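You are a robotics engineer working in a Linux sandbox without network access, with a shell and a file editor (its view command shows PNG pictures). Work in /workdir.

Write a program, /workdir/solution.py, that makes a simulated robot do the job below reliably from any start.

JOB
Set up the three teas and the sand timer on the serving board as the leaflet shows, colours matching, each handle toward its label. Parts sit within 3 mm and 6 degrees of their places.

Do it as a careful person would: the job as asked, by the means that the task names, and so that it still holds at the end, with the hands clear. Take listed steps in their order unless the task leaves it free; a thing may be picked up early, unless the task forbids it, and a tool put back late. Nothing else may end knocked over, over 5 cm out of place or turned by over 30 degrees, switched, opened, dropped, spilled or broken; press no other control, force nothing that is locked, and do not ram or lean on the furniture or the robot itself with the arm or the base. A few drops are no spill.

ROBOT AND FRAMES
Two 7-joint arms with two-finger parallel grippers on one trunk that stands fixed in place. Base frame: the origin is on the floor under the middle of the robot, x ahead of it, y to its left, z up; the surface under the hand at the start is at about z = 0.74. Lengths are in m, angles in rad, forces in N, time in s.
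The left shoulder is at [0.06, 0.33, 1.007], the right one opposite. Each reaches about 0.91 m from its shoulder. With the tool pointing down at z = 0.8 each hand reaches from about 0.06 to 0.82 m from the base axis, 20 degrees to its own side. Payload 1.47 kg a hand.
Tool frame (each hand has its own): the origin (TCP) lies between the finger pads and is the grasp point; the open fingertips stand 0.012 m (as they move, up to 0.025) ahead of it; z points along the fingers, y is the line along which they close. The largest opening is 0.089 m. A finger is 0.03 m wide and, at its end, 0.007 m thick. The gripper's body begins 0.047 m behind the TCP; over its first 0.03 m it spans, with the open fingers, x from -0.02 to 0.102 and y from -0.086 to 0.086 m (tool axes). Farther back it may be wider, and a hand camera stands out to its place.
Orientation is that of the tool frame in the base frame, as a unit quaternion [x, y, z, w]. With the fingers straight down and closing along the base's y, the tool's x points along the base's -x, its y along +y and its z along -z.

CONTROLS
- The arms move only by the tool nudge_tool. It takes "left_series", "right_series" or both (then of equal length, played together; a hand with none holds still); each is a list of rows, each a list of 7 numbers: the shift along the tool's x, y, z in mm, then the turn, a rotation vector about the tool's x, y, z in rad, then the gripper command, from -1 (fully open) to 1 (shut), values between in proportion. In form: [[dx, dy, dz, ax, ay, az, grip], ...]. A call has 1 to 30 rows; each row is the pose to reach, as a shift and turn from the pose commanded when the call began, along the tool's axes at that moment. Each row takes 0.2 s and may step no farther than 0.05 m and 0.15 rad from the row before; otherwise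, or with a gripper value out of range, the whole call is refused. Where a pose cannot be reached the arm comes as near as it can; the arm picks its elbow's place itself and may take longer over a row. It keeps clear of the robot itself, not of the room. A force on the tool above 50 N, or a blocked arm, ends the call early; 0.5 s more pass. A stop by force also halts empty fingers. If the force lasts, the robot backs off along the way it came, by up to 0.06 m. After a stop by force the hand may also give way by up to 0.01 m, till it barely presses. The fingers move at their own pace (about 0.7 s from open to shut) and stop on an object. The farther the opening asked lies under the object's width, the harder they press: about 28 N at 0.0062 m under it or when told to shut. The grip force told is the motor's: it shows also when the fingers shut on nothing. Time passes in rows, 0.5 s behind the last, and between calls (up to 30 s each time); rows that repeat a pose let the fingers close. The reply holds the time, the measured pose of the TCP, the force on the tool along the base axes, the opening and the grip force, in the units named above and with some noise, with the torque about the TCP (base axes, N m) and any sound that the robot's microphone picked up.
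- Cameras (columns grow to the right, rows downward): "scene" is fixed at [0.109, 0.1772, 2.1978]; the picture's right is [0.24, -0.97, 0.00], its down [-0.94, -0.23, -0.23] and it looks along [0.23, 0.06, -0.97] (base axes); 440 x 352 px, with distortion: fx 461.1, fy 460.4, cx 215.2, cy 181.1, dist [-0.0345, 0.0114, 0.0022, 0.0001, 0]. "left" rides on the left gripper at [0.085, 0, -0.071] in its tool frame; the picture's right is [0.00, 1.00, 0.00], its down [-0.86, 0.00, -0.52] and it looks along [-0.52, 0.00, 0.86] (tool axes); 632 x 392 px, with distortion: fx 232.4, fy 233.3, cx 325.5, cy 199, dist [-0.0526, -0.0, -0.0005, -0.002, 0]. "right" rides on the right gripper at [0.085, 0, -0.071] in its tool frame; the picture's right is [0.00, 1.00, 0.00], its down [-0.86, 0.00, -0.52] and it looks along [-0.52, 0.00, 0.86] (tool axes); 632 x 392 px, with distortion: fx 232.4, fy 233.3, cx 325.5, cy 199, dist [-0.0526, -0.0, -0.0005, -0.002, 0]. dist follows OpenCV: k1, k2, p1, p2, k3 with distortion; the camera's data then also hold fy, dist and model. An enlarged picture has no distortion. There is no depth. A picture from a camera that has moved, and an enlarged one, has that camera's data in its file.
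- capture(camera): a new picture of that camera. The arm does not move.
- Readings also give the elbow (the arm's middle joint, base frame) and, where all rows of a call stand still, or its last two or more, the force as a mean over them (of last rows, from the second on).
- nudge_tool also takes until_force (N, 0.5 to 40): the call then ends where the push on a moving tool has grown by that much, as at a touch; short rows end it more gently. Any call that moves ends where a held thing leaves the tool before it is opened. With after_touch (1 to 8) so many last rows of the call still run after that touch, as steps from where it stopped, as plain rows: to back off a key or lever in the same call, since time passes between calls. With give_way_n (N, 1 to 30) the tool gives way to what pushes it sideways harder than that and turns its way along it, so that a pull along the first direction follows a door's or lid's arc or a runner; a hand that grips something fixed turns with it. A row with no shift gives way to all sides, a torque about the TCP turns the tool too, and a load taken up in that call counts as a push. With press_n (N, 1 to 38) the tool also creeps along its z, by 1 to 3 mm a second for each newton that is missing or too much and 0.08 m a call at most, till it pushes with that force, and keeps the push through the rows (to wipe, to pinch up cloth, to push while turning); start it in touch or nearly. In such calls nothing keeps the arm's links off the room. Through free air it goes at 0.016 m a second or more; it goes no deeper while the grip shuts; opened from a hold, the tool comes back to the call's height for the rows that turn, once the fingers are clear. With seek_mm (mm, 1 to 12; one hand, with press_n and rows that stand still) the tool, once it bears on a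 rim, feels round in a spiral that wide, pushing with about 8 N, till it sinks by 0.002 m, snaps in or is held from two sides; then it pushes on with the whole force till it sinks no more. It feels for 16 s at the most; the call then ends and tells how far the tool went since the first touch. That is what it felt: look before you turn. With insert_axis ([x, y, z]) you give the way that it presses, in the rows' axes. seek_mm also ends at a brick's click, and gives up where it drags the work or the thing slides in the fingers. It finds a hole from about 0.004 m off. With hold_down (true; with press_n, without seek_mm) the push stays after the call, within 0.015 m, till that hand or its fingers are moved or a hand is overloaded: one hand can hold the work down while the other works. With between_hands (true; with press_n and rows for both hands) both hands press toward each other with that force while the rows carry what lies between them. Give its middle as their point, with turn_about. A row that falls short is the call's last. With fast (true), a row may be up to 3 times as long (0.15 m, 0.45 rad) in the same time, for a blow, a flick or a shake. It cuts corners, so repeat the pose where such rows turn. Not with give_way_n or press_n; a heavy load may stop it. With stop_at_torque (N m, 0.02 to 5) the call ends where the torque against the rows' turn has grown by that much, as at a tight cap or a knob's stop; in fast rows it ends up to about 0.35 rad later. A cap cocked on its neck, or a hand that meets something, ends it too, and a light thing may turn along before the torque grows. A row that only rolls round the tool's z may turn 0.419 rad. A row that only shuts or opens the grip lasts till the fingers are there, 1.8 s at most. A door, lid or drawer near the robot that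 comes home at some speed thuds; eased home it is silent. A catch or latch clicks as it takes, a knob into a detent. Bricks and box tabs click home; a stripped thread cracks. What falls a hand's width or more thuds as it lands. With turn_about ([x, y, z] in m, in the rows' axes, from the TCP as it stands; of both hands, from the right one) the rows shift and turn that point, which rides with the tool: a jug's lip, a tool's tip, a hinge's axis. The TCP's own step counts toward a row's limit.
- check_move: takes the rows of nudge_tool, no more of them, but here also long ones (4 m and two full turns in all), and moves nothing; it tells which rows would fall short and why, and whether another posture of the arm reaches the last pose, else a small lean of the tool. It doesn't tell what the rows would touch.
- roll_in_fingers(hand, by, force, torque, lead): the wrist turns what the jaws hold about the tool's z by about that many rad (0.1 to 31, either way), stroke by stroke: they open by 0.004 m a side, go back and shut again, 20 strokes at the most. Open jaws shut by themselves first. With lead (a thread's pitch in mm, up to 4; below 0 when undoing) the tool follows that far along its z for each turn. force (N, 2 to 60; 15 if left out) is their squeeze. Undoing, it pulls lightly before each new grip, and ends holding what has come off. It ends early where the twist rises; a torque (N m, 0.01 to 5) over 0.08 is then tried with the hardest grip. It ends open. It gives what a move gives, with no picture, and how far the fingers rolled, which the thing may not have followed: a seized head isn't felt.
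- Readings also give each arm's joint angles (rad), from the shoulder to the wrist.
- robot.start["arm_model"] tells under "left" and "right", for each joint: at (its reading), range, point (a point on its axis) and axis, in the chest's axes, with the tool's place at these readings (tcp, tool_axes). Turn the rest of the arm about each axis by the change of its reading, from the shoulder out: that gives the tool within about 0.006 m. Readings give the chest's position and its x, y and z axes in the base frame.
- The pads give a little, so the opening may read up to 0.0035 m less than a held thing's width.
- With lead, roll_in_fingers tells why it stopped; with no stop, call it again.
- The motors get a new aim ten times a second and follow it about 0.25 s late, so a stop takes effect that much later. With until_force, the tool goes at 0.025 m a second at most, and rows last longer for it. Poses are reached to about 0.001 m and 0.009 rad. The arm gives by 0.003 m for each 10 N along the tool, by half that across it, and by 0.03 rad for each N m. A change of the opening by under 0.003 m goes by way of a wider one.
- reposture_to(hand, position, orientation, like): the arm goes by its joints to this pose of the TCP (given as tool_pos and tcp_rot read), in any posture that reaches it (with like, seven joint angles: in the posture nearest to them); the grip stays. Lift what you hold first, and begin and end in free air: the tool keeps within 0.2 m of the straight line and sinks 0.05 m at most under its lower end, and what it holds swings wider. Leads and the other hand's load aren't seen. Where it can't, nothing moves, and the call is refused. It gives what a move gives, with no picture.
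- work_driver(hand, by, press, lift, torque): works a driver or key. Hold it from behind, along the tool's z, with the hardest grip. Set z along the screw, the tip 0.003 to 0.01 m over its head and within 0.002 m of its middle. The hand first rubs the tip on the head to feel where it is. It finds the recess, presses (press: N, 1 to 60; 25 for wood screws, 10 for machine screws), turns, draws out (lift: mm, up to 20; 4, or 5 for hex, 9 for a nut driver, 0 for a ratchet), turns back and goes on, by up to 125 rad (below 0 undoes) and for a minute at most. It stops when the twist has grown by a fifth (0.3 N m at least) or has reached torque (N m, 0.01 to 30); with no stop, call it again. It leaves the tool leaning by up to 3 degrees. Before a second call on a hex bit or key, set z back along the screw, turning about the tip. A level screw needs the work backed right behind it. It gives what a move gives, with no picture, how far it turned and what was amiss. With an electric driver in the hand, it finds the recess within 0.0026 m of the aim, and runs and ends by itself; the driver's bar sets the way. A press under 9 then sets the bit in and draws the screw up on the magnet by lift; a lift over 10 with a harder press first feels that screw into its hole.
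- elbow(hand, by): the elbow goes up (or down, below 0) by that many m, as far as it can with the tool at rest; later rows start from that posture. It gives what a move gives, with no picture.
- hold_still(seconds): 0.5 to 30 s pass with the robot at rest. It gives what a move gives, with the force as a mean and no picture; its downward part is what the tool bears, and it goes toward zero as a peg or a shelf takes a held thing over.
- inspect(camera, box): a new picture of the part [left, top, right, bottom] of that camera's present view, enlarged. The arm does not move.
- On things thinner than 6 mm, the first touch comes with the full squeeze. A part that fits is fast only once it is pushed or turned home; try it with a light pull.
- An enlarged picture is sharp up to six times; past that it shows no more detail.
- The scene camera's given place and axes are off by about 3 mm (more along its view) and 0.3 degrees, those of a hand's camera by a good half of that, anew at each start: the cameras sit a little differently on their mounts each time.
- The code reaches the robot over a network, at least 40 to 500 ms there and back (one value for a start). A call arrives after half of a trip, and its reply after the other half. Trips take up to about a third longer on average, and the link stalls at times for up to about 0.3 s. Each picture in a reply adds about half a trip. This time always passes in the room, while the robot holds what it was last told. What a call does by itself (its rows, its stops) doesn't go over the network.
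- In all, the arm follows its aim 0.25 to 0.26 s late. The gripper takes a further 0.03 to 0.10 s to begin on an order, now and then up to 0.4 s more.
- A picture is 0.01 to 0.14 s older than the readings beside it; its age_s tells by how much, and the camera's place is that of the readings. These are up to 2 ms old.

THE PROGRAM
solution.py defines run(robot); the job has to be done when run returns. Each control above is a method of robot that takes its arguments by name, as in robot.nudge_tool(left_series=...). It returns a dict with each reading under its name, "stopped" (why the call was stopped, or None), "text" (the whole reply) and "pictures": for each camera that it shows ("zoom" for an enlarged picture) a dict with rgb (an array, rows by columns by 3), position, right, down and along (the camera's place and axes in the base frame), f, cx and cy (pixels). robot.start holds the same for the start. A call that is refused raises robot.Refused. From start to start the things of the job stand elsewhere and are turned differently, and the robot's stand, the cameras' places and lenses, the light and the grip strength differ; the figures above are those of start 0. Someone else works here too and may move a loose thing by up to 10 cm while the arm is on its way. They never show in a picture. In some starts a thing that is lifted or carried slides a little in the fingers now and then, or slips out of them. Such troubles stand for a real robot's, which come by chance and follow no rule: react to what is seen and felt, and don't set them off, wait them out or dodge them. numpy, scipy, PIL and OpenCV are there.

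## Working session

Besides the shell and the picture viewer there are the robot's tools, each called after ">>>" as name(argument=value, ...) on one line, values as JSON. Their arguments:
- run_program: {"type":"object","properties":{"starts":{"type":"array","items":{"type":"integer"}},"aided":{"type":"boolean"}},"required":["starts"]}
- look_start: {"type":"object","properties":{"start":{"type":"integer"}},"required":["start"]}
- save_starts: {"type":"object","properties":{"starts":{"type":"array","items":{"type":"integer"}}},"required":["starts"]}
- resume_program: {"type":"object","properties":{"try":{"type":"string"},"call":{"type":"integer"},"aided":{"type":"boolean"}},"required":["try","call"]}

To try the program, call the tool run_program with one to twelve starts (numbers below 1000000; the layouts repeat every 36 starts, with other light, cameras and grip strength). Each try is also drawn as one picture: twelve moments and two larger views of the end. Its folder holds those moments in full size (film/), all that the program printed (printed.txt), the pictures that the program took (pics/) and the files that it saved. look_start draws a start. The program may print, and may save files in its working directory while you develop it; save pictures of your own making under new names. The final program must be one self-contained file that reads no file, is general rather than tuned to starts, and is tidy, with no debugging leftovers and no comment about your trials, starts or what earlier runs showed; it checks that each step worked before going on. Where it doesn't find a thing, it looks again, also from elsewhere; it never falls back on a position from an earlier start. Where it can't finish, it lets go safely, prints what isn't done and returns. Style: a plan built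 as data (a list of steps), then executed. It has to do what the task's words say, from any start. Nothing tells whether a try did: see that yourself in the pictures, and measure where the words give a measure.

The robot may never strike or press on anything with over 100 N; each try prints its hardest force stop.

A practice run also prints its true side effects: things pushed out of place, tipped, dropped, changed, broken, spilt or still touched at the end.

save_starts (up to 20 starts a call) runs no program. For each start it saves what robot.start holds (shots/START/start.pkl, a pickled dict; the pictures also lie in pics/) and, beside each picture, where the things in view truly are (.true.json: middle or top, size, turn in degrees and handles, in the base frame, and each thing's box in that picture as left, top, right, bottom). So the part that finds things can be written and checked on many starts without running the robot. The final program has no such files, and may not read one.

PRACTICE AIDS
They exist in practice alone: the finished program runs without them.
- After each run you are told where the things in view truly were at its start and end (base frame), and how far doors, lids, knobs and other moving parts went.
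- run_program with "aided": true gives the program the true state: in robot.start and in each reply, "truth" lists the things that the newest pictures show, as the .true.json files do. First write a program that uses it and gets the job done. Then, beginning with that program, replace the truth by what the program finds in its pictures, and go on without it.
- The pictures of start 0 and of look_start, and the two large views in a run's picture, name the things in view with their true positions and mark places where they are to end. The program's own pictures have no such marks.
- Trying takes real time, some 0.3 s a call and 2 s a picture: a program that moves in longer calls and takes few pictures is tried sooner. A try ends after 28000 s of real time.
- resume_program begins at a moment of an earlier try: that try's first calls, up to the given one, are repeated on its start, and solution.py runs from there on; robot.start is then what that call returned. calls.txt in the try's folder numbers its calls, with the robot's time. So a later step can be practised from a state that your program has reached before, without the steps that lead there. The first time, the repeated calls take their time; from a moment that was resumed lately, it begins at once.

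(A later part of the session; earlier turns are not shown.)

```bash
cd /workdir && cat src/60_job.py; cat dev/hook.py; cat build.sh
```

```text
# ---------------------------------------------------------------- the job

@dataclass(frozen=True)
class Fit:
    """How a kind of part sits on the kind below it: the heights, over that one's foot, of its own foot
    when it is home and when it is about to enter."""
    below: str
    home: float
    mouth: float


FITS = {"holder": Fit("board", BOARD_FLOOR, 19 * MM), "glass": Fit("holder", 16 * MM, 64 * MM),
        "strainer": Fit("glass", 51.5 * MM, 98 * MM), "lid": Fit("strainer", 52 * MM, 59 * MM),
        "timer": Fit("board", BOARD_FLOOR, 20.5 * MM)}
RINGS = np.vstack([TEA_RINGS, TIMER_RING])
PARTS = [("holder", None)] * 3 + [("glass", None)] * 3 + [("timer", None)] + \
    list(itertools.product(("strainer", "lid"), COLOURS))
LOOKOUT_Z = 1.24
LOOKOUTS = {"left": [(0.46, 0.3), (0.76, 0.3), (0.73, 0.58), (0.46, 0.6)],
            "right": [(0.46, -0.3), (0.76, -0.3), (0.72, -0.02), (0.46, 0.0)]}
PARKING = {"left": (0.36, 0.58), "right": (0.36, -0.58)}
NUDGES = np.array([(0, 0), (0, 0), (0.9, 0), (-0.9, 0), (0, 0.9), (0, -0.9), (1.8, 0), (-1.8, 0)]) * MM
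ATTEMPTS = 6


@dataclass(frozen=True)
class Step:
    """One part goes to its seat on one ring of the board, or is only brought within easy reach of it."""
    kind: str
    ring: int
    colour: str | None = None
    only_fetch: bool = False

    def __str__(self):
        return f"{self.colour or ''} {self.kind} on ring {self.ring + 1}".strip()


def lookout(side, x, y):
    """The tool's pose from which its camera looks down on the table from high over that point, or near it."""
    hand = attitude(0, 15 * DEG)
    return from_polar(side, *polar(shifted(hand, np.array([x, y, LOOKOUT_Z]) - apply(hand, CAMERA_AT)), side))


def around(point, radius, low=0.0, high=0.0):
    return np.vstack([circle(radius, z, 12)[:, :3] for z in (low, high)]) + point


class Table:
    """What is known of the things on the table, and the arms that look at them and move them."""

    def __init__(self, robot):
        self.arms = {side: Arm(robot, side) for side in SHOULDERS}
        self.things, self.seated = [], {}
        self.board = self.outline = self.labels = self.working = None

    def others(self, *things):
        return [thing for thing in self.things if thing not in things]

    def loose(self, kind, colour):
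        return [thing for thing in self.others(*self.seated.values()) if (thing.kind, thing.colour) == (kind, colour)]

    def support(self, step):
        below = FITS[step.kind].below
        return self.board if below == "board" else self.seated[below, step.ring]

    def goal(self, step):
        """The step's part as it will sit on what is there now."""
        support = self.support(step)
        axis = apply(support.pose, (*RINGS[step.ring], 0) if support is self.board else EZ * FITS[step.kind].mouth)
        foot = (*axis[:2], support.foot[2] + FITS[step.kind].home)
        return Thing(step.kind, upright(foot, yaw_of(self.board.pose)), step.colour)

    def planned(self, kind, ring, colour=None):
        """A part as it will sit when the job is done."""
        height, below = 0.0, kind
        while below != "board":
            height, below = height + FITS[below].home, FITS[below].below
        return Thing(kind, self.board.pose @ frame((*RINGS[ring], height)), colour)

    # Moving about

    def use(self, side):
        """The arm on that side, with the other one out of its way."""
        if self.working not in (None, side):
            self.travel(self.arms[self.working], lookout(self.working, *PARKING[self.working]))
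        self.working = side
        return self.arms[side]

    def hover(self, arm, hand, least=0.0):
        """The pose straight above a tool pose from which the arm may move sideways."""
        return shifted(hand, EZ * max(hover_rise(hand[None], arm.side, arm.skin, Terrain(self.things))[0], least))

    def travel(self, arm, goal):
        """Moves over the things to a hovering pose; a posture that bars the way is straightened first."""
        for straightened in (False, True):
            if straightened:
                debug('STRAIGHTEN', route is None)  #DBG
                self.straighten(arm)
            route = plan_route(arm.side, arm.aim, goal, arm.skin, Terrain(self.things))
            if route and arm.can_follow(route[::-3][::-1]):
                return arm.move(*route)
        raise Setback(f"the {arm.side} arm finds no way")

    def straighten(self, arm):
        """Takes an arm high up and then, in its plain posture, to its parking place."""
        distance, bearing, height, twist, tilt = polar(arm.aim, arm.side)
        arm.follow([from_polar(arm.side, distance, bearing, z, twist, tilt) for z in np.linspace(height, 1.15, 6)])
        arm.reposture(lookout(arm.side, *PARKING[arm.side]))

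    # Looking

    def survey(self):
        """Looks over the whole table, finds the things and corrects the cameras' mounts on them."""
        for arm in self.arms.values():
            arm.move(shifted(arm.aim, EZ * (1.15 - arm.aim[2, 3])))
        for side, arm in self.arms.items():
            arm.reposture(lookout(side, *PARKING[side]))
        views = self.overview("left") + self.overview("right")
        chart = Chart(views, TABLE_AREA)
        self.board, leaflet = find_board(chart), find_leaflet(chart)
        self.things = [self.board, leaflet]
        self.things += find_parts(chart, PARTS, self.things)
        debug('found', len(self.things))  #DBG
        landmarks = [thing for thing in self.things if thing.kind in ("strainer", "lid", "glass")]
        close = self.circle_round("right", landmarks) + self.circle_round("left", landmarks)
        for _ in range(2):
            calibrate([arm.mount for arm in self.arms.values()], views + close, landmarks, self.things)
        for thing in self.others(*landmarks):
            thing.pose = fit(best_views(views, thing), thing, on_plane(5 * MM), self.others(thing))[0].pose
        for arm in self.arms.values(): debug('mount', arm.mount[:3, 3] / MM, turn_of(arm.mount) / DEG)  #DBG
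        self.labels = label_colours(best_views(chart.views, self.board), self.board)
        points = np.vstack([apply(thing.pose, thing.shape.skin[::50]) for thing in self.things])
        self.outline = cv2.convexHull(points[:, :2].astype(np.float32))

    def overview(self, side):
        arm, views = self.use(side), []
        for x, y in LOOKOUTS[side]:
            self.travel(arm, lookout(side, x, y))
            views.append(arm.look(around((x + 0.14, y, TABLE_Z), 0.31)))
        return views

    def circle_round(self, side, parts):
        """Close pictures from all sides of a part in easy reach, at best of a strainer, whose rim is sharpest."""
        def drawback(part):
            return abs(polar(part.pose, side)[0] - 0.52) + (0 if part.kind == "strainer" else 0.15)

        arm, views = self.use(side), []
        for part in sorted(parts, key=drawback)[:3]:
            bearing = polar(part.pose, side)[1]
            for twist, aside in ((-120, 0), (0, 0.11), (0, -0.11), (120, 0)):
                hand = shifted(attitude(bearing + twist * DEG, 0), part.top) @ frame(EY * aside)
                self.travel(arm, from_polar(side, *polar(self.hover(arm, hand), side)))
                views.append(arm.look(around(part.foot, part.shape.radius + 0.01, high=part.shape.height)))
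            if sum(sighting(view, part, self.things) is not None for view in views[-4:]) >= 3:
                break
        return views

    def in_sight(self, view, thing, arm):
        """The things that may hide a thing in that view."""
        return self.others(thing) + ([arm.load] if arm.part else [])

    def remeasure(self, arm, view, thing, extent=4 * MM):
        """Updates a thing's place from a picture; tells whether it still shows about there."""
        freedoms = on_plane(extent) + ([swivel(EZ, DEG)] if thing.kind in ("board", "leaflet") else [])
        fitted, score = fit([view], thing, freedoms, self.in_sight(view, thing, arm))
        debug('     ', thing, 'moved', (fitted.foot - thing.foot)[:2] / MM, 'score %.2f' % score, level=1 if score < .5 else 2)  #DBG
        if score > LEAST_MATCH:
            thing.pose = fitted.pose
        return score > LEAST_MATCH

    def review(self, arm, point):
        """Checks that the loose parts round a point still stand where they stood, and seeks those that don't."""
        view = arm.look()
        near = [part for part in self.others(*self.seated.values())
                if part.kind in GRIPS and norm((part.foot - point)[:2]) < 0.22]
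        moved = [part for part in near if Outline(view, part, self.in_sight(view, part, arm)).share > 0.7
                 and not self.remeasure(arm, view, part)]
        for part in moved:
            self.seek(arm, part)
        if moved:
            raise Setback(f"the {moved[0]} was moved")

    def seek(self, arm, part):
        """Looks for a part that is not where it was thought to be: first nearby, then all over the table."""
        self.things = self.others(part)
        views = []
        for shift in (-0.06, 0.06):
            self.travel(arm, lookout(arm.side, part.foot[0] - 0.08, part.foot[1] + shift))
            views.append(arm.look(around(part.foot, 0.2)))
        found = find_parts(Chart(views, part.foot[:2] + [[-0.2], [0.2]]), [(part.kind, part.colour)], self.things)
        if not found:
            views = self.overview("right") + self.overview("left")
            found = find_parts(Chart(views, TABLE_AREA), [(part.kind, part.colour)], self.things)
        debug('   seek', part, part.foot, [f.foot for f in found])  #DBG
        self.things += found

    # Taking and setting down

    def take(self, transfer):
        """Picks a part up and lifts it clear."""
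        arm, part, grip = self.use(transfer.side), transfer.part, GRIPS[transfer.part.kind]
        arm.set_opening(grip.approach)
        self.travel(arm, self.hover(arm, part.pose @ transfer.grasp))
        self.review(arm, part.foot)
        over = grip.high - grip.low + 12 * MM
        arm.move(shifted(part.pose @ transfer.grasp, EZ * over), pace=0.02)
        view = arm.look(apply(part.pose, part.shape.skin[::20]))
        if not self.remeasure(arm, view, part):
            raise Setback(f"the {part} is not under the hand")
        hand = part.pose @ transfer.grasp
        if part.kind == "holder":
            part.pose = fit_handle([view], part, span=9 * DEG)[0].pose
        note_truth('pre-grasp', part)  #DBG
        arm.move(shifted(hand, EZ * (over - 6 * MM)), hand, pace=5 * MM, until_force=6)
        arm.set_opening(0)
        debug('   gripped', arm.opening, 'pose err', (arm.pose - hand)[:3, 3] / MM)  #DBG
        if abs(arm.opening - grip.width) > 4 * MM:
            raise Setback(f"the fingers missed the {part}")
        arm.part, arm.hold = part, inverse(arm.pose) @ part.pose
        arm.hold[1, 3] = 0
        self.things.remove(part)
        arm.move(self.hover(arm, arm.aim), pace=0.02)
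        self.check_load(arm)

    def check_load(self, arm, also=np.zeros((0, 3))):
        """Measures how the part hangs in the fingers, from a picture that also shows some other points."""
        load = arm.load
        if arm.opening < GRIPS[load.kind].width / 2:
            raise Setback(f"the {load} slipped out of the fingers")
        view = arm.look(np.vstack([also, apply(load.pose, load.shape.skin[::20])]))
        closing = arm.pose[:3, 1]
        level = [slide(unit(np.cross(closing, EZ)), 3 * MM), slide(closing, 1.5 * MM)]
        slipping = level + [slide(EZ, 8 * MM), swivel(closing, 8 * DEG)]
        steady, score = fit([view], load, level)
        near = refine([view], refine([view], steady, slipping), slipping)
        slid, slid_score = max((near, match([view], near)), fit([view], load, slipping), key=lambda pair: pair[1])
        F = inverse(frame(load.foot, turn_of(frame(turn=EZ * azimuth_of(arm.pose)))))  #DBG
        debug('   in hand w', arm.opening, 'steady', apply(F, steady.foot) / MM, '%.2f' % score, 'slid', apply(F, slid.foot) / MM, 'pitch %.1f' % (turn_of(slid.pose @ inverse(load.pose)) @ closing / DEG), '%.2f' % slid_score)  #DBG
        load = slid if slid_score > score + 0.08 else steady
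        if load.kind == "holder":
            turned, score = fit_handle([view], load, span=15 * DEG)
            debug('      handle %.1f %.2f' % (wrap(yaw_of(turned.pose) - yaw_of(load.pose)) / DEG, score))  #DBG
            load = turned if score > 0.3 else load
        arm.hold = inverse(arm.pose) @ load.pose
        note_truth('in hand', load)  #DBG
        return view

    def stance(self, arm, goal):
        """The best tool pose to set the held part down at the goal; only a holder has to keep the goal's yaw."""
        yaws = [0] if goal.kind == "holder" else AZIMUTHS
        hands = np.array([goal.pose @ upright((0, 0, 0), yaw) @ inverse(arm.hold) for yaw in yaws])
        costs = stance_costs(hands, arm.side, goal, self.things)
        if not np.isfinite(costs.min()):
            raise Setback(f"the {arm.side} arm can't reach the place of the {goal}")
        return yaws[np.argmin(costs)]

    def lower(self, arm, pose, entry):
        """Lowers the held part from that height onto a pose, by touch; tells how far above it the part stopped."""
        hand = pose @ inverse(arm.hold)
        arm.settle(shifted(hand, EZ * entry), arm.hold[:3, 3])
        debug('   entry err', (arm.load.foot - pose[:3, 3]) / MM)  #DBG
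        start = arm.aim
        if entry < 15 * MM or arm.follow([shifted(start, EZ * (5 * MM - entry))], pace=4 * MM, until_force=3):
            arm.follow([shifted(start, EZ * (-entry - 4 * MM))], pace=1.5 * MM, until_force=3)
        debug('   touch', (arm.load.foot - pose[:3, 3]) / MM, arm.reply['stopped'] and 'stop', arm.reply[arm.side + '_contact_force'], arm.reply[arm.side + '_ft_torque'])  #DBG
        return arm.load.foot[2] - pose[2, 3]

    def let_go(self, arm):
        """Opens the fingers round the part, rises off it and returns the part."""
        part, grip = arm.part, GRIPS[arm.part.kind]
        part.pose = upright(arm.load.foot, yaw_of(arm.load.pose))
        arm.set_opening(grip.release)
        arm.part = None
        self.things.append(part)
        arm.move(shifted(arm.aim, EZ * (grip.high - grip.low + 15 * MM)), pace=8 * MM)
        return part

    def put_aside(self, arm, goal):
        """Sets the held part down on a free spot of the table."""
        pose = goal.pose @ upright((0, 0, 0), self.stance(arm, goal))
        self.travel(arm, self.hover(arm, pose @ inverse(arm.hold)))
        self.review(arm, goal.foot)
        self.check_load(arm)
        if self.lower(arm, pose, 20 * MM) > 4 * MM:
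            raise Setback(f"something is under the {goal}")
        part = self.let_go(arm)
        part.pose[2, 3] = TABLE_Z
        arm.move(self.hover(arm, arm.aim), pace=0.025)

    def seat(self, arm, step):
        """Sets the held part on its seat and looks whether it sits right."""
        support, entry = self.support(step), FITS[step.kind].mouth - FITS[step.kind].home
        spin = upright((0, 0, 0), self.stance(arm, self.goal(step)))
        self.travel(arm, self.hover(arm, self.goal(step).pose @ spin @ inverse(arm.hold)))
        view = arm.look()
        if not self.remeasure(arm, view, self.board):
            raise Setback("the board was moved")
        for nudge in NUDGES:
            goal = self.goal(step)
            arm.move(shifted(goal.pose @ spin @ inverse(arm.hold), EZ * (entry + 18 * MM)), pace=0.015)
            view = self.check_load(arm, around(goal.foot + EZ * entry, 0.04))
            if not self.remeasure(arm, view, support):
                raise Setback(f"the {support} is not where it was")
            across = attitude(azimuth_of(arm.pose), 0)[:3, :2]
            pose = shifted(self.goal(step).pose @ spin, across @ nudge)
            if self.lower(arm, pose, entry + 2.5 * MM) < 3 * MM:
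                break
        else:
            raise Setback(f"the {arm.part} does not go in")
        part = self.let_go(arm)
        part.pose[2, 3] = pose[2, 3]
        view = arm.look(around(part.foot, part.shape.radius + 0.03, high=part.shape.height))
        ok = self.remeasure(arm, view, part)
        debug('   seated', ok, (part.foot - self.goal(step).foot) / MM, 'vs ring', (part.foot - self.planned(step.kind, step.ring).foot) / MM)  #DBG
        note_truth('seated', part)  #DBG
        self.seated[step.kind, step.ring] = part
        arm.move(self.hover(arm, arm.aim), pace=0.025)

    # Steps

    def choose(self, step):
        """The transfer that serves the step best; equal parts are shared out among the rings that still need one."""
        parts = self.loose(step.kind, step.colour)
        if not parts:
            raise Setback(f"no {step.kind} is to be seen")
        rings = [step.ring] + [ring for ring in range(3) if len(parts) > 1 and ring != step.ring
                               and (step.kind, ring) not in self.seated]
        transfers = [[cheapest(plan_transfer(side, part, self.planned(step.kind, ring, step.colour), self.things)
                               for side in self.arms) for part in parts] for ring in rings]
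        costs = np.minimum([[transfer.cost for transfer in row] for row in transfers], 2 * RELAY_COST)
        return transfers[0][linear_sum_assignment(costs)[1][0]]

    def perform(self, step):
        transfer = self.choose(step)
        if transfer.cost > RELAY_COST + 0.3:
            relay = plan_relay(transfer.part, transfer.goal, self.things, self.outline)
            if relay.cost < transfer.cost:
                debug('relay', step, relay.side, 'cost %.1f' % relay.cost, 'tilt %.0f' % (tilt_of(relay.grasp) / DEG), relay.part.foot, relay.goal.foot)  #DBG
                self.take(relay)
                self.put_aside(self.arms[relay.side], relay.goal)
                transfer = self.choose(step)
        if not np.isfinite(transfer.cost):
            raise Setback(f"the {transfer.part} is out of reach")
        debug(step, transfer.side, 'cost %.1f' % transfer.cost, 'tilt %.0f' % (tilt_of(transfer.grasp) / DEG), transfer.part.foot)  #DBG
        self.take(transfer)
        self.seat(self.arms[transfer.side], step)

    def recover(self):
        """Brings the working arm back to a safe state: empty-handed and above everything."""
        arm = self.arms[self.working]
        if arm.part and arm.opening < GRIPS[arm.part.kind].width / 2:
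            lost, arm.part = arm.load, None
            arm.set_opening(MAX_OPENING)
            arm.move(self.hover(arm, arm.aim), pace=0.025)
            self.seek(arm, lost.at(upright((*lost.foot[:2], TABLE_Z))))
        elif arm.part:
            arm.move(self.hover(arm, arm.aim), pace=0.025)
            spot = free_spots(self.things, self.outline, [SHOULDERS[arm.side]])[0]
            self.put_aside(arm, arm.part.at(upright(spot, yaw_of(arm.load.pose))))
        else:
            arm.set_opening(max(arm.opening + 10 * MM, 0.03))
            arm.move(self.hover(arm, arm.aim), pace=0.025)


def make_plan(table):
    """The leaflet's steps: holders, glasses, strainers, lids, then the timer."""
    teas = [Step(kind, ring, colour if kind in COLOURED_RIM else None)
            for kind in ("holder", "glass", "strainer", "lid") for ring, colour in enumerate(table.labels)]
    return teas + [Step("timer", 3)]


def run(robot):
    table = Table(robot)
    table.survey()
    for step in make_plan(table):
        for _ in range(ATTEMPTS):
            try:
                table.perform(step)
                break
            except Setback as setback:
                print(f"{step}: {setback}")
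                table.recover()
        else:
            print("not done", step)
            break
    table.travel(table.arms[table.working], lookout(table.working, *PARKING[table.working]))


import pickle, time, traceback, builtins
np.set_printoptions(suppress=True, linewidth=200, precision=2)
LOG, LINES, STATE = [], [], {'calls': 0, 'truth': None, 'clock': 0}
def fmt(a):
    if isinstance(a, np.ndarray) and a.size <= 3 and np.abs(a).max() < 1 and np.abs(a).max() > .7: return np.array2string(a, precision=3)
    return str(a)
def debug(*a, level=1):
    LINES.append('%s[c%d p%d t%.0f] ' % (' ' if level > 1 else '', STATE['calls'], len(LOG), STATE['clock']) + ' '.join(map(fmt, a)))
def print(*a):
    builtins.print('[c%d p%d]' % (STATE['calls'], len(LOG)), *a); debug('PRINT', *a)
NAMES = {'holder': 'glass holder', 'glass': 'tea glass', 'timer': 'sand timer', 'board': 'serving board'}
def note_truth(tag, part):
    T = STATE['truth']
    if not T: return
    T = T['things'] if isinstance(T, dict) else T
    name = NAMES.get(part.kind) or f"{part.colour} strainer" + (' lid' if part.kind == 'lid' else '')
    c = apply(part.pose, [0, -.0153 * (part.kind == 'holder'), part.shape.height / 2])
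    T = [t for t in T if t['name'] == name]
    if T:
        t = min(T, key=lambda t: norm(t['centre'] - c))
        debug('      truth', tag, 'est-true', (c - t['centre']) / MM, 'tilt', t['tilt'], 'yaw %.1f' % (wrap(yaw_of(part.pose) - t['yaw'] * DEG) / DEG) if part.kind == 'holder' else '')
class Spy:
    def __init__(s, robot): s.robot = robot; s.start = robot.start; s.Refused = robot.Refused; s.last = robot.start
    def __getattr__(s, name):
        def call(**kw):
            r = getattr(s.robot, name)(**kw); STATE['calls'] += 1
            if 'clock' in r: STATE['clock'] = r['clock']
            if 'left_tool_pos' in r: s.last = r
            if r.get('pictures'):
                STATE['truth'] = r.get('truth'); pic = dict(list(r['pictures'].values())[0]); pic.pop('rgb')
                LOG.append(dict(cam=kw.get('camera'), call=STATE['calls'], pic=pic, truth=r.get('truth'), r={k: v for k, v in s.last.items() if k.startswith(('left', 'right'))},
                                things=[(t.kind, t.pose.copy(), t.colour) for t in STATE['table'].things if t] if 'table' in STATE else [],
                                load=[(a.part.kind, a.pose @ a.hold, a.part.colour) for a in STATE['table'].arms.values() if a.part] if 'table' in STATE else []))
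            for k in ('sound', 'sounds'):
                if r.get(k): debug('SOUND', r[k])
            if name == 'nudge_tool' and any(w in r['text'] for w in ('thud', 'left the', 'slip', 'click', 'crack')): debug('TEXT', r['text'][:300])
            return r
        return call
_init = Table.__init__
def _spy_init(self, robot): _init(self, robot); STATE['table'] = self
Table.__init__ = _spy_init
_run = run
def run(robot):
    t0 = time.process_time()
    try: _run(Spy(robot))
    except Exception: print(traceback.format_exc()[-700:])
    finally:
        debug('cpu', time.process_time() - t0)
        open('debug.txt', 'w').write('\n'.join(LINES) + '\n')
        pickle.dump(dict(log=LOG, mounts={s: a.mount for s, a in STATE['table'].arms.items()}), open('log.pkl', 'wb'))
cd /workdir
if [ -n "$1" ]; then cat src/*.py > solution.py; for h in "$@"; do cat dev/$h.py >> solution.py; done; else cat src/*.py | grep -v '#DBG' > solution.py; fi
python -c "import ast;ast.parse(open('solution.py').read())"
```

```bash
cd /workdir && wc runs/011_start0/debug.txt && head -c 14000 runs/011_start0/debug.txt
```

```text
  297  3778 21576 runs/011_start0/debug.txt
[c30 p8 t43] found 15
[c59 p16 t128] SHORT left hand would fall short: row 11, 12, 13, 14 (row 11: joint 7 at its end (1 is at the shoulder); short by 0.001 m and 0.82 rad; another posture of the arm reaches the last pose)
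[c59 p16 t128] STRAIGHTEN False
[c74 p20 t160] mount [-0.87 -0.01  3.52] [-0.15  0.16 -0.07]
[c74 p20 t160] mount [ 0.69 -0.05  1.51] [-0.01  0.22 -0.11]
[c74 p20 t160] holder on ring 1 left cost 0.2 tilt 0 [0.553 0.518 0.74 ]
[c76 p20 t178] SHORT left hand would fall short: row 11, 12 (row 11: joint 7 at its end (1 is at the shoulder); short by 0.005 m and 0.524 rad; another posture of the arm reaches the last pose)
[c76 p20 t178] STRAIGHTEN False
 [c81 p21 t192]       black lid moved [0.381 0.702] score 0.70
 [c81 p21 t192]       holder moved [-0.307 -0.885] score 0.61
 [c81 p21 t192]       holder moved [0.21 0.07] score 0.66
 [c83 p22 t194]       holder moved [-0.26 -0.46] score 0.62
[c83 p22 t194]       truth pre-grasp est-true [ 0.55 -0.55  0.  ] tilt 0 yaw 0.2
[c85 p22 t200]    gripped 0.0585 pose err [-0.22 -0.47  0.42]
[c87 p23 t202]    in hand w 0.0585 steady [ 0.233  0.716 -0.001] 0.58 slid [-0.004  0.707  0.007] pitch -0.3 0.60
[c87 p23 t202]       handle -15.0 0.00
[c87 p23 t202]       truth in hand est-true [ 0.522 -0.821  0.499] tilt 0 yaw 0.2
 [c90 p24 t210]       board moved [0.07 0.45] score 0.90
[c92 p25 t213]    in hand w 0.0585 steady [-0.36 -1.25 -0.  ] 0.54 slid [-1.8  -1.25  1.1 ] pitch -1.6 0.61
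[c92 p25 t213]       handle -15.0 0.00
[c92 p25 t213]       truth in hand est-true [ 0.547 -0.878  0.523] tilt 0 yaw -0.3
 [c92 p25 t213]       board moved [-0.12 -0.07] score 0.84
 [c93 p25 t215]       settle [0.34 0.11 0.5 ] [-0.17 -0.09 -0.11]
 [c94 p25 t216]       settle [ 0.14 -0.09 -0.5 ] [-0.17 -0.09 -0.11]
[c94 p25 t216]    entry err [-0.14  0.09 10.  ]
[c95 p25 t219]    touch [0.28 0.28 0.1 ] stop [0.3, 0.3, 0.5] [0.04, 0.02, 0.01]
 [c98 p26 t223]       holder moved [0.39 0.1 ] score 0.64
[c98 p26 t223]    seated True [0.67 0.38 0.  ] vs ring [0.67 0.38 0.  ]
[c98 p26 t223]       truth seated est-true [ 0.1  -0.25  0.  ] tilt 0 yaw 0.4
[c99 p26 t225] holder on ring 2 left cost 0.3 tilt 0 [0.421 0.553 0.74 ]
 [c103 p27 t231]       holder moved [-0.722  0.619] score 0.54
 [c105 p28 t233]       holder moved [-0.12 -0.35] score 0.57
[c105 p28 t233]       truth pre-grasp est-true [-0.51 -0.41  0.  ] tilt 0 yaw 0.1
[c107 p28 t238]    gripped 0.0592 pose err [-0.725 -0.091  0.42 ]
[c109 p29 t241]    in hand w 0.0592 steady [ 0.6 -0.6  0. ] 0.59 slid [-0.27 -0.59 -1.54] pitch 0.3 0.63
[c109 p29 t241]       handle 0.4 0.00
[c109 p29 t241]       truth in hand est-true [ 0.61 -0.58  0.12] tilt 0 yaw 0.1
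 [c112 p30 t246]       board moved [0.726 0.642] score 0.86
[c114 p31 t248]    in hand w 0.0592 steady [-0.991 -0.241  0.   ] 0.53 slid [-0.57 -0.28 -2.75] pitch 1.0 0.55
[c114 p31 t248]       handle 0.1 0.04
[c114 p31 t248]       truth in hand est-true [-1.34  0.17  0.32] tilt 0 yaw 0.2
 [c114 p31 t248]       board moved [ 0.051 -0.799] score 0.78
 [c115 p31 t251]       settle [ 0.58 -0.23 -0.1 ] [ 0.08 -0.12 -0.07]
 [c116 p31 t252]       settle [-0.52 -0.23  0.2 ] [ 0.08 -0.12 -0.07]
 [c117 p31 t253]       settle [-0.42 -0.33  0.2 ] [ 0.08 -0.12 -0.07]
 [c118 p31 t254]       settle [ 0.19 -0.07  0.2 ] [-0.08  0.43 -0.18]
[c118 p31 t254]    entry err [-0.19  0.07  9.3 ]
[c119 p31 t257]    touch [-0.52 -0.12 -0.  ] stop [-0.1, -0.2, -0.4] [0.01, 0.09, 0.02]
 [c122 p32 t261]       holder moved [ 0.974 -0.34 ] score 0.59
[c122 p32 t261]    seated True [ 0.45 -0.46  0.  ] vs ring [ 0.45 -0.46  0.  ]
[c122 p32 t261]       truth seated est-true [ 0.   -1.36  0.  ] tilt 0 yaw -0.3
[c123 p32 t263] holder on ring 3 right cost 0.4 tilt 15 [ 0.72  -0.052  0.74 ]
 [c130 p33 t278]       timer moved [0.14 1.89] score 0.67
 [c130 p33 t278]       glass moved [-0.982  0.522] score 0.85
 [c130 p33 t278]       holder moved [0.48 1.68] score 0.55
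 [c132 p34 t280]       holder moved [-1.45 -1.77] score 0.63
[c132 p34 t280]       truth pre-grasp est-true [-0.24 -1.03  0.  ] tilt 0 yaw 0.1
[c134 p34 t286]    gripped 0.0587 pose err [0.31 0.41 2.05]
[c136 p35 t288]    in hand w 0.0587 steady [ 0.33 -0.16  0.  ] 0.62 slid [ 0.25 -0.16 -0.29] pitch 0.0 0.64
[c136 p35 t288]       handle -15.0 0.00
[c136 p35 t288]       truth in hand est-true [-0.59 -0.24  0.03] tilt 0 yaw 0.1
 [c139 p36 t292]       board moved [-0.31 -0.29] score 0.79
[c141 p37 t295]    in hand w 0.0587 steady [-0.15 -0.32 -0.  ] 0.59 slid [-1.01 -0.34 -0.49] pitch -0.6 0.62
[c141 p37 t295]       handle -15.0 0.00
[c141 p37 t295]       truth in hand est-true [-0.41 -0.17  0.62] tilt 0 yaw -0.8
 [c141 p37 t295]       board moved [-0.33  0.25] score 0.69
 [c142 p37 t297]       settle [ 1.13 -0.16  0.1 ] [ 0.08  0.04 -0.07]
 [c143 p37 t298]       settle [1.13 0.04 0.6 ] [ 0.08  0.04 -0.07]
 [c144 p37 t299]       settle [-0.47  0.64 -0.4 ] [ 0.08  0.04 -0.07]
 [c145 p37 t300]       settle [-1.42  0.12 -0.6 ] [-0.35 -0.11 -0.12]
 [c146 p37 t302]       settle [-0.072 -0.464 -0.703] [ 0.08  0.04 -0.07]
[c147 p37 t303]    entry err [0.07 0.46 9.9 ]
[c148 p37 t306]    touch [-0.33  0.26  0.1 ] stop [1.1, 0.1, -0.4] [0.02, -0.02, 0.02]
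 [c151 p38 t310]       holder moved [0.15 0.48] score 0.68
[c151 p38 t310]    seated True [-0.177  0.746  0.   ] vs ring [-0.177  0.746  0.   ]
[c151 p38 t310]       truth seated est-true [ 0.01 -0.16  0.  ] tilt 0 yaw -0.4
[c152 p38 t311] glass on ring 1 left cost 0.0 tilt 0 [0.488 0.676 0.74 ]
 [c159 p39 t332]       glass moved [-0.43 -0.  ] score 0.79
 [c161 p40 t334]       glass moved [-0.37 -0.31] score 0.84
[c161 p40 t334]       truth pre-grasp est-true [ 0.21 -0.36  0.  ] tilt 0 
[c163 p40 t339]    gripped 0.0566 pose err [0.49 0.36 1.15]
[c165 p41 t342]    in hand w 0.0566 steady [ 0.161 -0.997 -0.006] 0.84 slid [ 0.309 -0.998  0.147] pitch 0.0 0.84
[c165 p41 t342]       truth in hand est-true [-0.27 -0.22 -0.5 ] tilt 0 
 [c168 p42 t346]       board moved [0.789 0.245] score 0.77
[c170 p43 t348]    in hand w 0.0566 steady [0.49 0.13 0.  ] 0.70 slid [0.752 0.142 0.224] pitch 0.0 0.70
[c170 p43 t348]       truth in hand est-true [ 0.22  -0.726  0.198] tilt 0 
 [c170 p43 t348]       holder moved [0.13 0.11] score 0.70
 [c171 p43 t351]       settle [-0.705  0.442 -0.198] [-0.09 -0.1   0.13]
 [c172 p43 t352]       settle [ 0.6  -0.36  0.  ] [-0.09 -0.1   0.13]
 [c173 p43 t353]       settle [ 0.46 -0.2   0.4 ] [ 0.14 -0.08 -0.22]
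 [c174 p43 t354]       settle [-0.818 -0.215  0.3  ] [ 0.13  0.03 -0.22]
 [c175 p43 t355]       settle [-0.636  0.262 -0.801] [-0.01  0.36  0.25]
[c176 p43 t356]    entry err [ 0.22 -1.28 50.5 ]
[c178 p43 t363]    touch [ 0.42 -0.48 -0.1 ] stop [0.2, -0.1, -0.6] [0.01, -0.03, 0.0]
 [c181 p44 t367]       glass moved [-0.15 -0.42] score 0.71
[c181 p44 t367]    seated True [ 0.27  -0.909  0.   ] vs ring [ 1.1  -0.58  0.  ]
[c181 p44 t367]       truth seated est-true [-0.2  -0.22  0.  ] tilt 0 
[c182 p44 t368] glass on ring 2 left cost 0.0 tilt 0 [ 0.509 -0.019  0.74 ]
 [c186 p45 t377]       green lid moved [0.42 0.48] score 0.76
[c186 p45 t377]       glass moved [4.21 2.06] score 0.13
 [c186 p45 t377]       pink strainer moved [0.89  0.819] score 0.62
[c192 p47 t383]    seek glass [ 0.509 -0.019  0.74 ] [array([0.56, 0.02, 0.74])]
[c192 p47 t383] PRINT glass on ring 2: the glass was moved
[c194 p47 t386] glass on ring 2 left cost 0.0 tilt 0 [0.555 0.017 0.74 ]
 [c198 p48 t394]       pink strainer moved [-0.62 -0.13] score 0.67
 [c198 p48 t394]       glass moved [0.08 0.63] score 0.75
 [c200 p49 t396]       glass moved [-0.03 -0.06] score 0.83
[c200 p49 t396]       truth pre-grasp est-true [ 0.152 -0.795  0.   ] tilt 0 
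[c202 p49 t401]    gripped 0.057 pose err [-0.65 -0.1   0.15]
[c204 p50 t404]    in hand w 0.057 steady [ 0.12 -0.02  0.  ] 0.74 slid [0.26 0.   0.18] pitch -0.0 0.73
[c204 p50 t404]       truth in hand est-true [-0.34 -0.16 -0.3 ] tilt 0 
 [c207 p51 t408]       board moved [0.41 0.65] score 0.80
[c209 p52 t410]    in hand w 0.057 steady [-0.09 -0.16  0.  ] 0.66 slid [-0.05 -0.18  0.16] pitch -0.1 0.66
[c209 p52 t410]       truth in hand est-true [ 0.021 -0.838  0.2  ] tilt 0 
 [c209 p52 t410]       holder moved [-0.09  0.36] score 0.71
 [c210 p52 t412]       settle [0.37 0.09 0.3 ] [-0.08  0.03  0.04]
 [c211 p52 t413]       settle [ 0.27  0.09 -0.  ] [-0.08  0.03  0.04]
[c211 p52 t413]    entry err [-0.27 -0.09 50.5 ]
[c213 p52 t420]    touch [0.13 0.31 0.1 ] stop [0.9, -0.1, -0.6] [-0.05, 0.0, 0.01]
 [c216 p53 t424]       glass moved [0.15 0.22] score 0.65
[c216 p53 t424]    seated True [0.28 0.53 0.  ] vs ring [ 0.31 -0.55  0.  ]
[c216 p53 t424]       truth seated est-true [ 0.49 -0.55  0.  ] tilt 0 
[c217 p53 t425] glass on ring 3 left cost 0.1 tilt 10 [0.704 0.051 0.74 ]
 [c221 p54 t431]       timer moved [-0.58 -2.7 ] score 0.68
 [c221 p54 t431]       glass moved [1.13 0.04] score 0.78
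 [c223 p55 t433]       glass moved [-0.31 -0.09] score 0.85
[c223 p55 t433]       truth pre-grasp est-true [-0.02 -0.18  0.  ] tilt 0 
[c225 p55 t438]    gripped 0.0572 pose err [0.62 0.03 0.56]
[c227 p56 t441]    in hand w 0.0572 steady [-0.14 -0.2   0.  ] 0.79 slid [ 0.15 -0.18  0.53] pitch 0.2 0.81
[c227 p56 t441]       truth in hand est-true [ 0.07 -0.24 -0.5 ] tilt 0 
 [c230 p57 t444]       board moved [ 0.28 -0.67] score 0.79
[c232 p58 t446]    in hand w 0.0572 steady [ 0.45  0.63 -0.  ] 0.65 slid [0.711 0.603 0.586] pitch 0.1 0.68
[c232 p58 t446]       truth in hand est-true [ 0.769 -0.092 -0.502] tilt 0 
 [c232 p58 t446]       holder moved [0.5  0.33] score 0.66
 [c233 p58 t448]       settle [-0.35 -0.65 -1.1 ] [ 0.1  -0.13  0.14]
 [c234 p58 t450]       settle [-0.34  1.06 -0.3 ] [ 0.11  0.36 -0.25]
 [c235 p58 t451]       settle [ 0.55 -0.5   0.2 ] [-0.31 -0.19  0.12]
 [c236 p58 t452]       settle [ 0.35  0.05 -0.1 ] [ 0.1  -0.13  0.14]
 [c237 p58 t453]       settle [0.35 0.05 0.5 ] [ 0.1  -0.13  0.14]
[c238 p58 t454]    entry err [ 0.94  0.04 50.6 ]
[c240 p58 t461]    touch [ 1.52 -0.16 -0.1 ] stop [0.3, 0.4, 0.5] [0.0, 0.05, 0.02]
 [c243 p59 t465]       glass moved [-0.811  0.2  ] score 0.66
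[c243 p59 t465]    seated True [0.706 0.037 0.   ] vs ring [-0.943  0.768  0.   ]
[c243 p59 t465]       truth seated est-true [ 0.514 -0.889  0.   ] tilt 0 
[c244 p59 t466] black strainer on ring 1 left cost 0.0 tilt 0 [ 0.374 -0.015  0.74 ]
 [c248 p60 t472]       green lid moved [-0.24  0.22] score 0.78
 [c248 p60 t472]       black strainer moved [ 0.34 -0.02] score 0.71
 [c250 p61 t474]       black strainer moved [-0.762  0.376] score 0.67
[c250 p61 t474]       truth pre-grasp est-true [-0.61 -0.28  0.5 ] tilt 0 
[c252 p61 t478]    gripped 0.0516 pose err [-0.69  1.58  0.08]
[c254 p62 t481]    in hand w 0.0516 steady [-0.02 -0.08 -0.  ] 0.52 slid [-0.04 -0.13  0.18] pitch -0.3 0.56
[c254 p62 t481]       truth in hand est-true [-0.36 -0.17  0.  ] tilt 0 
 [c257 p63 t486]       board moved [-0.814  0.427] score 0.73
[c259 p64 t488]    in hand w 0.0516 steady [-0.467 -0.716 -0.001] 0.60 slid [-0.471 -0.71   0.081] pitch -0.1 0.60
[c259 p64 t488]       truth in hand est-true [ 0.75  -0.736  0.297] tilt 0 
 [c259 p64 t488]       glass moved [-0.01 -0.21] score 0.59
 [c260 p64 t490]       settle [-0.881 -0.185 -0.095] [ 0.16 -0.19  0.25]
 [c261 p64 t491]       settle [ 0.11 -0.57  0.39] [-0.55  0.22 -0.22]
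 [c262 p64 t492]       settle [-0.26  1.21 -0.3 ] [ 0.24 -0.05 -0.11]
 [c263 p64 t493]       settle [ 0.143 -0.992 -0.298] [ 0.24 -0.05 -0.11]
 [c264 p64 t494]       settle [-0.31  0.19  0.3 ] [-0.35 -0.09  0.36]
[c265 p64 t496]    entry err [-0.64 -1.1  48.8 ]
[c267 p64 t502]    touch [-0.04 -0.3   1.5 ] stop [0.7, -0.3, 0.1] [0.01, 0.02, 0.01]
 [c270 p65 t505]       black strainer moved [-0.69  0.05] score 0.65
[c270 p65 t505]    seated True [-0.728 -0.253  0.   ] vs ring [ 0.35 -1.43  0.  ]
[c270 p65 t505]       truth seated est-true [-0.94 -0.68 -1.  ] tilt 0 
[c271 p65 t507] green strainer on ring 2 left cost 0.0 tilt 0 [0.361 0.322 0.74 ]
 [c275 p66 t512]       pink lid moved [0.11 0.14] score 0.79
 [c275 p66 t512]       pink strainer moved [-0.131 -0.882] score 0.68
 [c275 p66 t512]       green strainer moved [0.18 0.04] score 0.75
 [c277 p67 t514]       green strainer moved [-0.06 -0.04] score 0.77
[c277 p67 t514]       truth pre-grasp est-true [-0.03  -0.917  0.5  ] tilt 0 
[c279 p67 t518]    gripped 0.0518 pose err [-1.17 -0.38 -0.22]
[c281 p68 t521]    in hand w 0.0518 steady [-1.17 -0.86 -0.  ] 0.68 slid [-1.45 -0.89 -0.04] pitch -0.3 0.70
[c281 p68 t521]       truth in hand est-true [ 0.894 -0.421  0.398] tilt 0 
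 [c284 p69 t525]       board moved [0.31 0.09] score 0.79
[c286 p70 t526]    in hand w 0.0518 steady [0.26 0.23 0.  ] 0.61 slid [-0.914  0.23  -0.377] pitch -0.9 0.65
[c286 p70 t526]       truth in hand est-true [ 0.92 -1.27  0.2 ] tilt 0 
 [c286 p70 t526]       glass moved [ 0.73 -1.43] score 0.60
 [c287 p70 t529]       settle [ 0.05 -0.55 -0.2 ] [-0.26 -0.08  0.19]
 [c288 p70 t530]       settle [ 0.49  0.14 -0.3 ] [0.13 0.05 0.19]
 [c289 p70 t531]       settle [ 0.42  0.38 -0.  ] [ 0.24  0.02 -0.28]
 [c290 p70 t532]       settle [-0.18  0.58 -0.  ] [ 0.24  0.02 -0.28]
 [c291 p70 t533]       settle [ 0.45 -0.15  0.4 ] [-0.26 -0.08  0.19]
[c292 p70 t534]    entry err [-0.45  0.25 48.2 ]
[c294 p70 t540]    touch [0.67 0.58 1.6 ] stop [0.5, 0.0, 0.7] [-0.02, 0.03, 0.03]
 [c297 p71 t544]       green strainer moved [-1.14  0.16] score 0.66
[c297 p71 t544]    seated True [-0.478  0.749  0.   ] vs ring [ 0.76 -1.06  0.  ]
[c297 p71 t544]       truth seated est-true [-0.25 -0.23 -1.  ] tilt 0 
[c298 p71 t545] pink strainer on ring 3 left cost 0.0 tilt 0 [0.389 0.119 0.74 ]
 [c302 p72 t551]       pink strainer moved [0.13 0.25] score 0.75
 [c304 p73 t553]       pink strainer moved [-0.19  0.1 ] score 0.76
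[c304 p73 t553]       truth pre-grasp est-true [ 0.3   -0.778  0.5  ] tilt 0 
[c306 p73 t557]    gripped 0.0506 pose err [-0.1   0.18  0.38]
[c308 p74 t560]    in hand w 0.0506 steady [ 0.55 -0.28 -0.# notes (mm, z from the part's foot)
```

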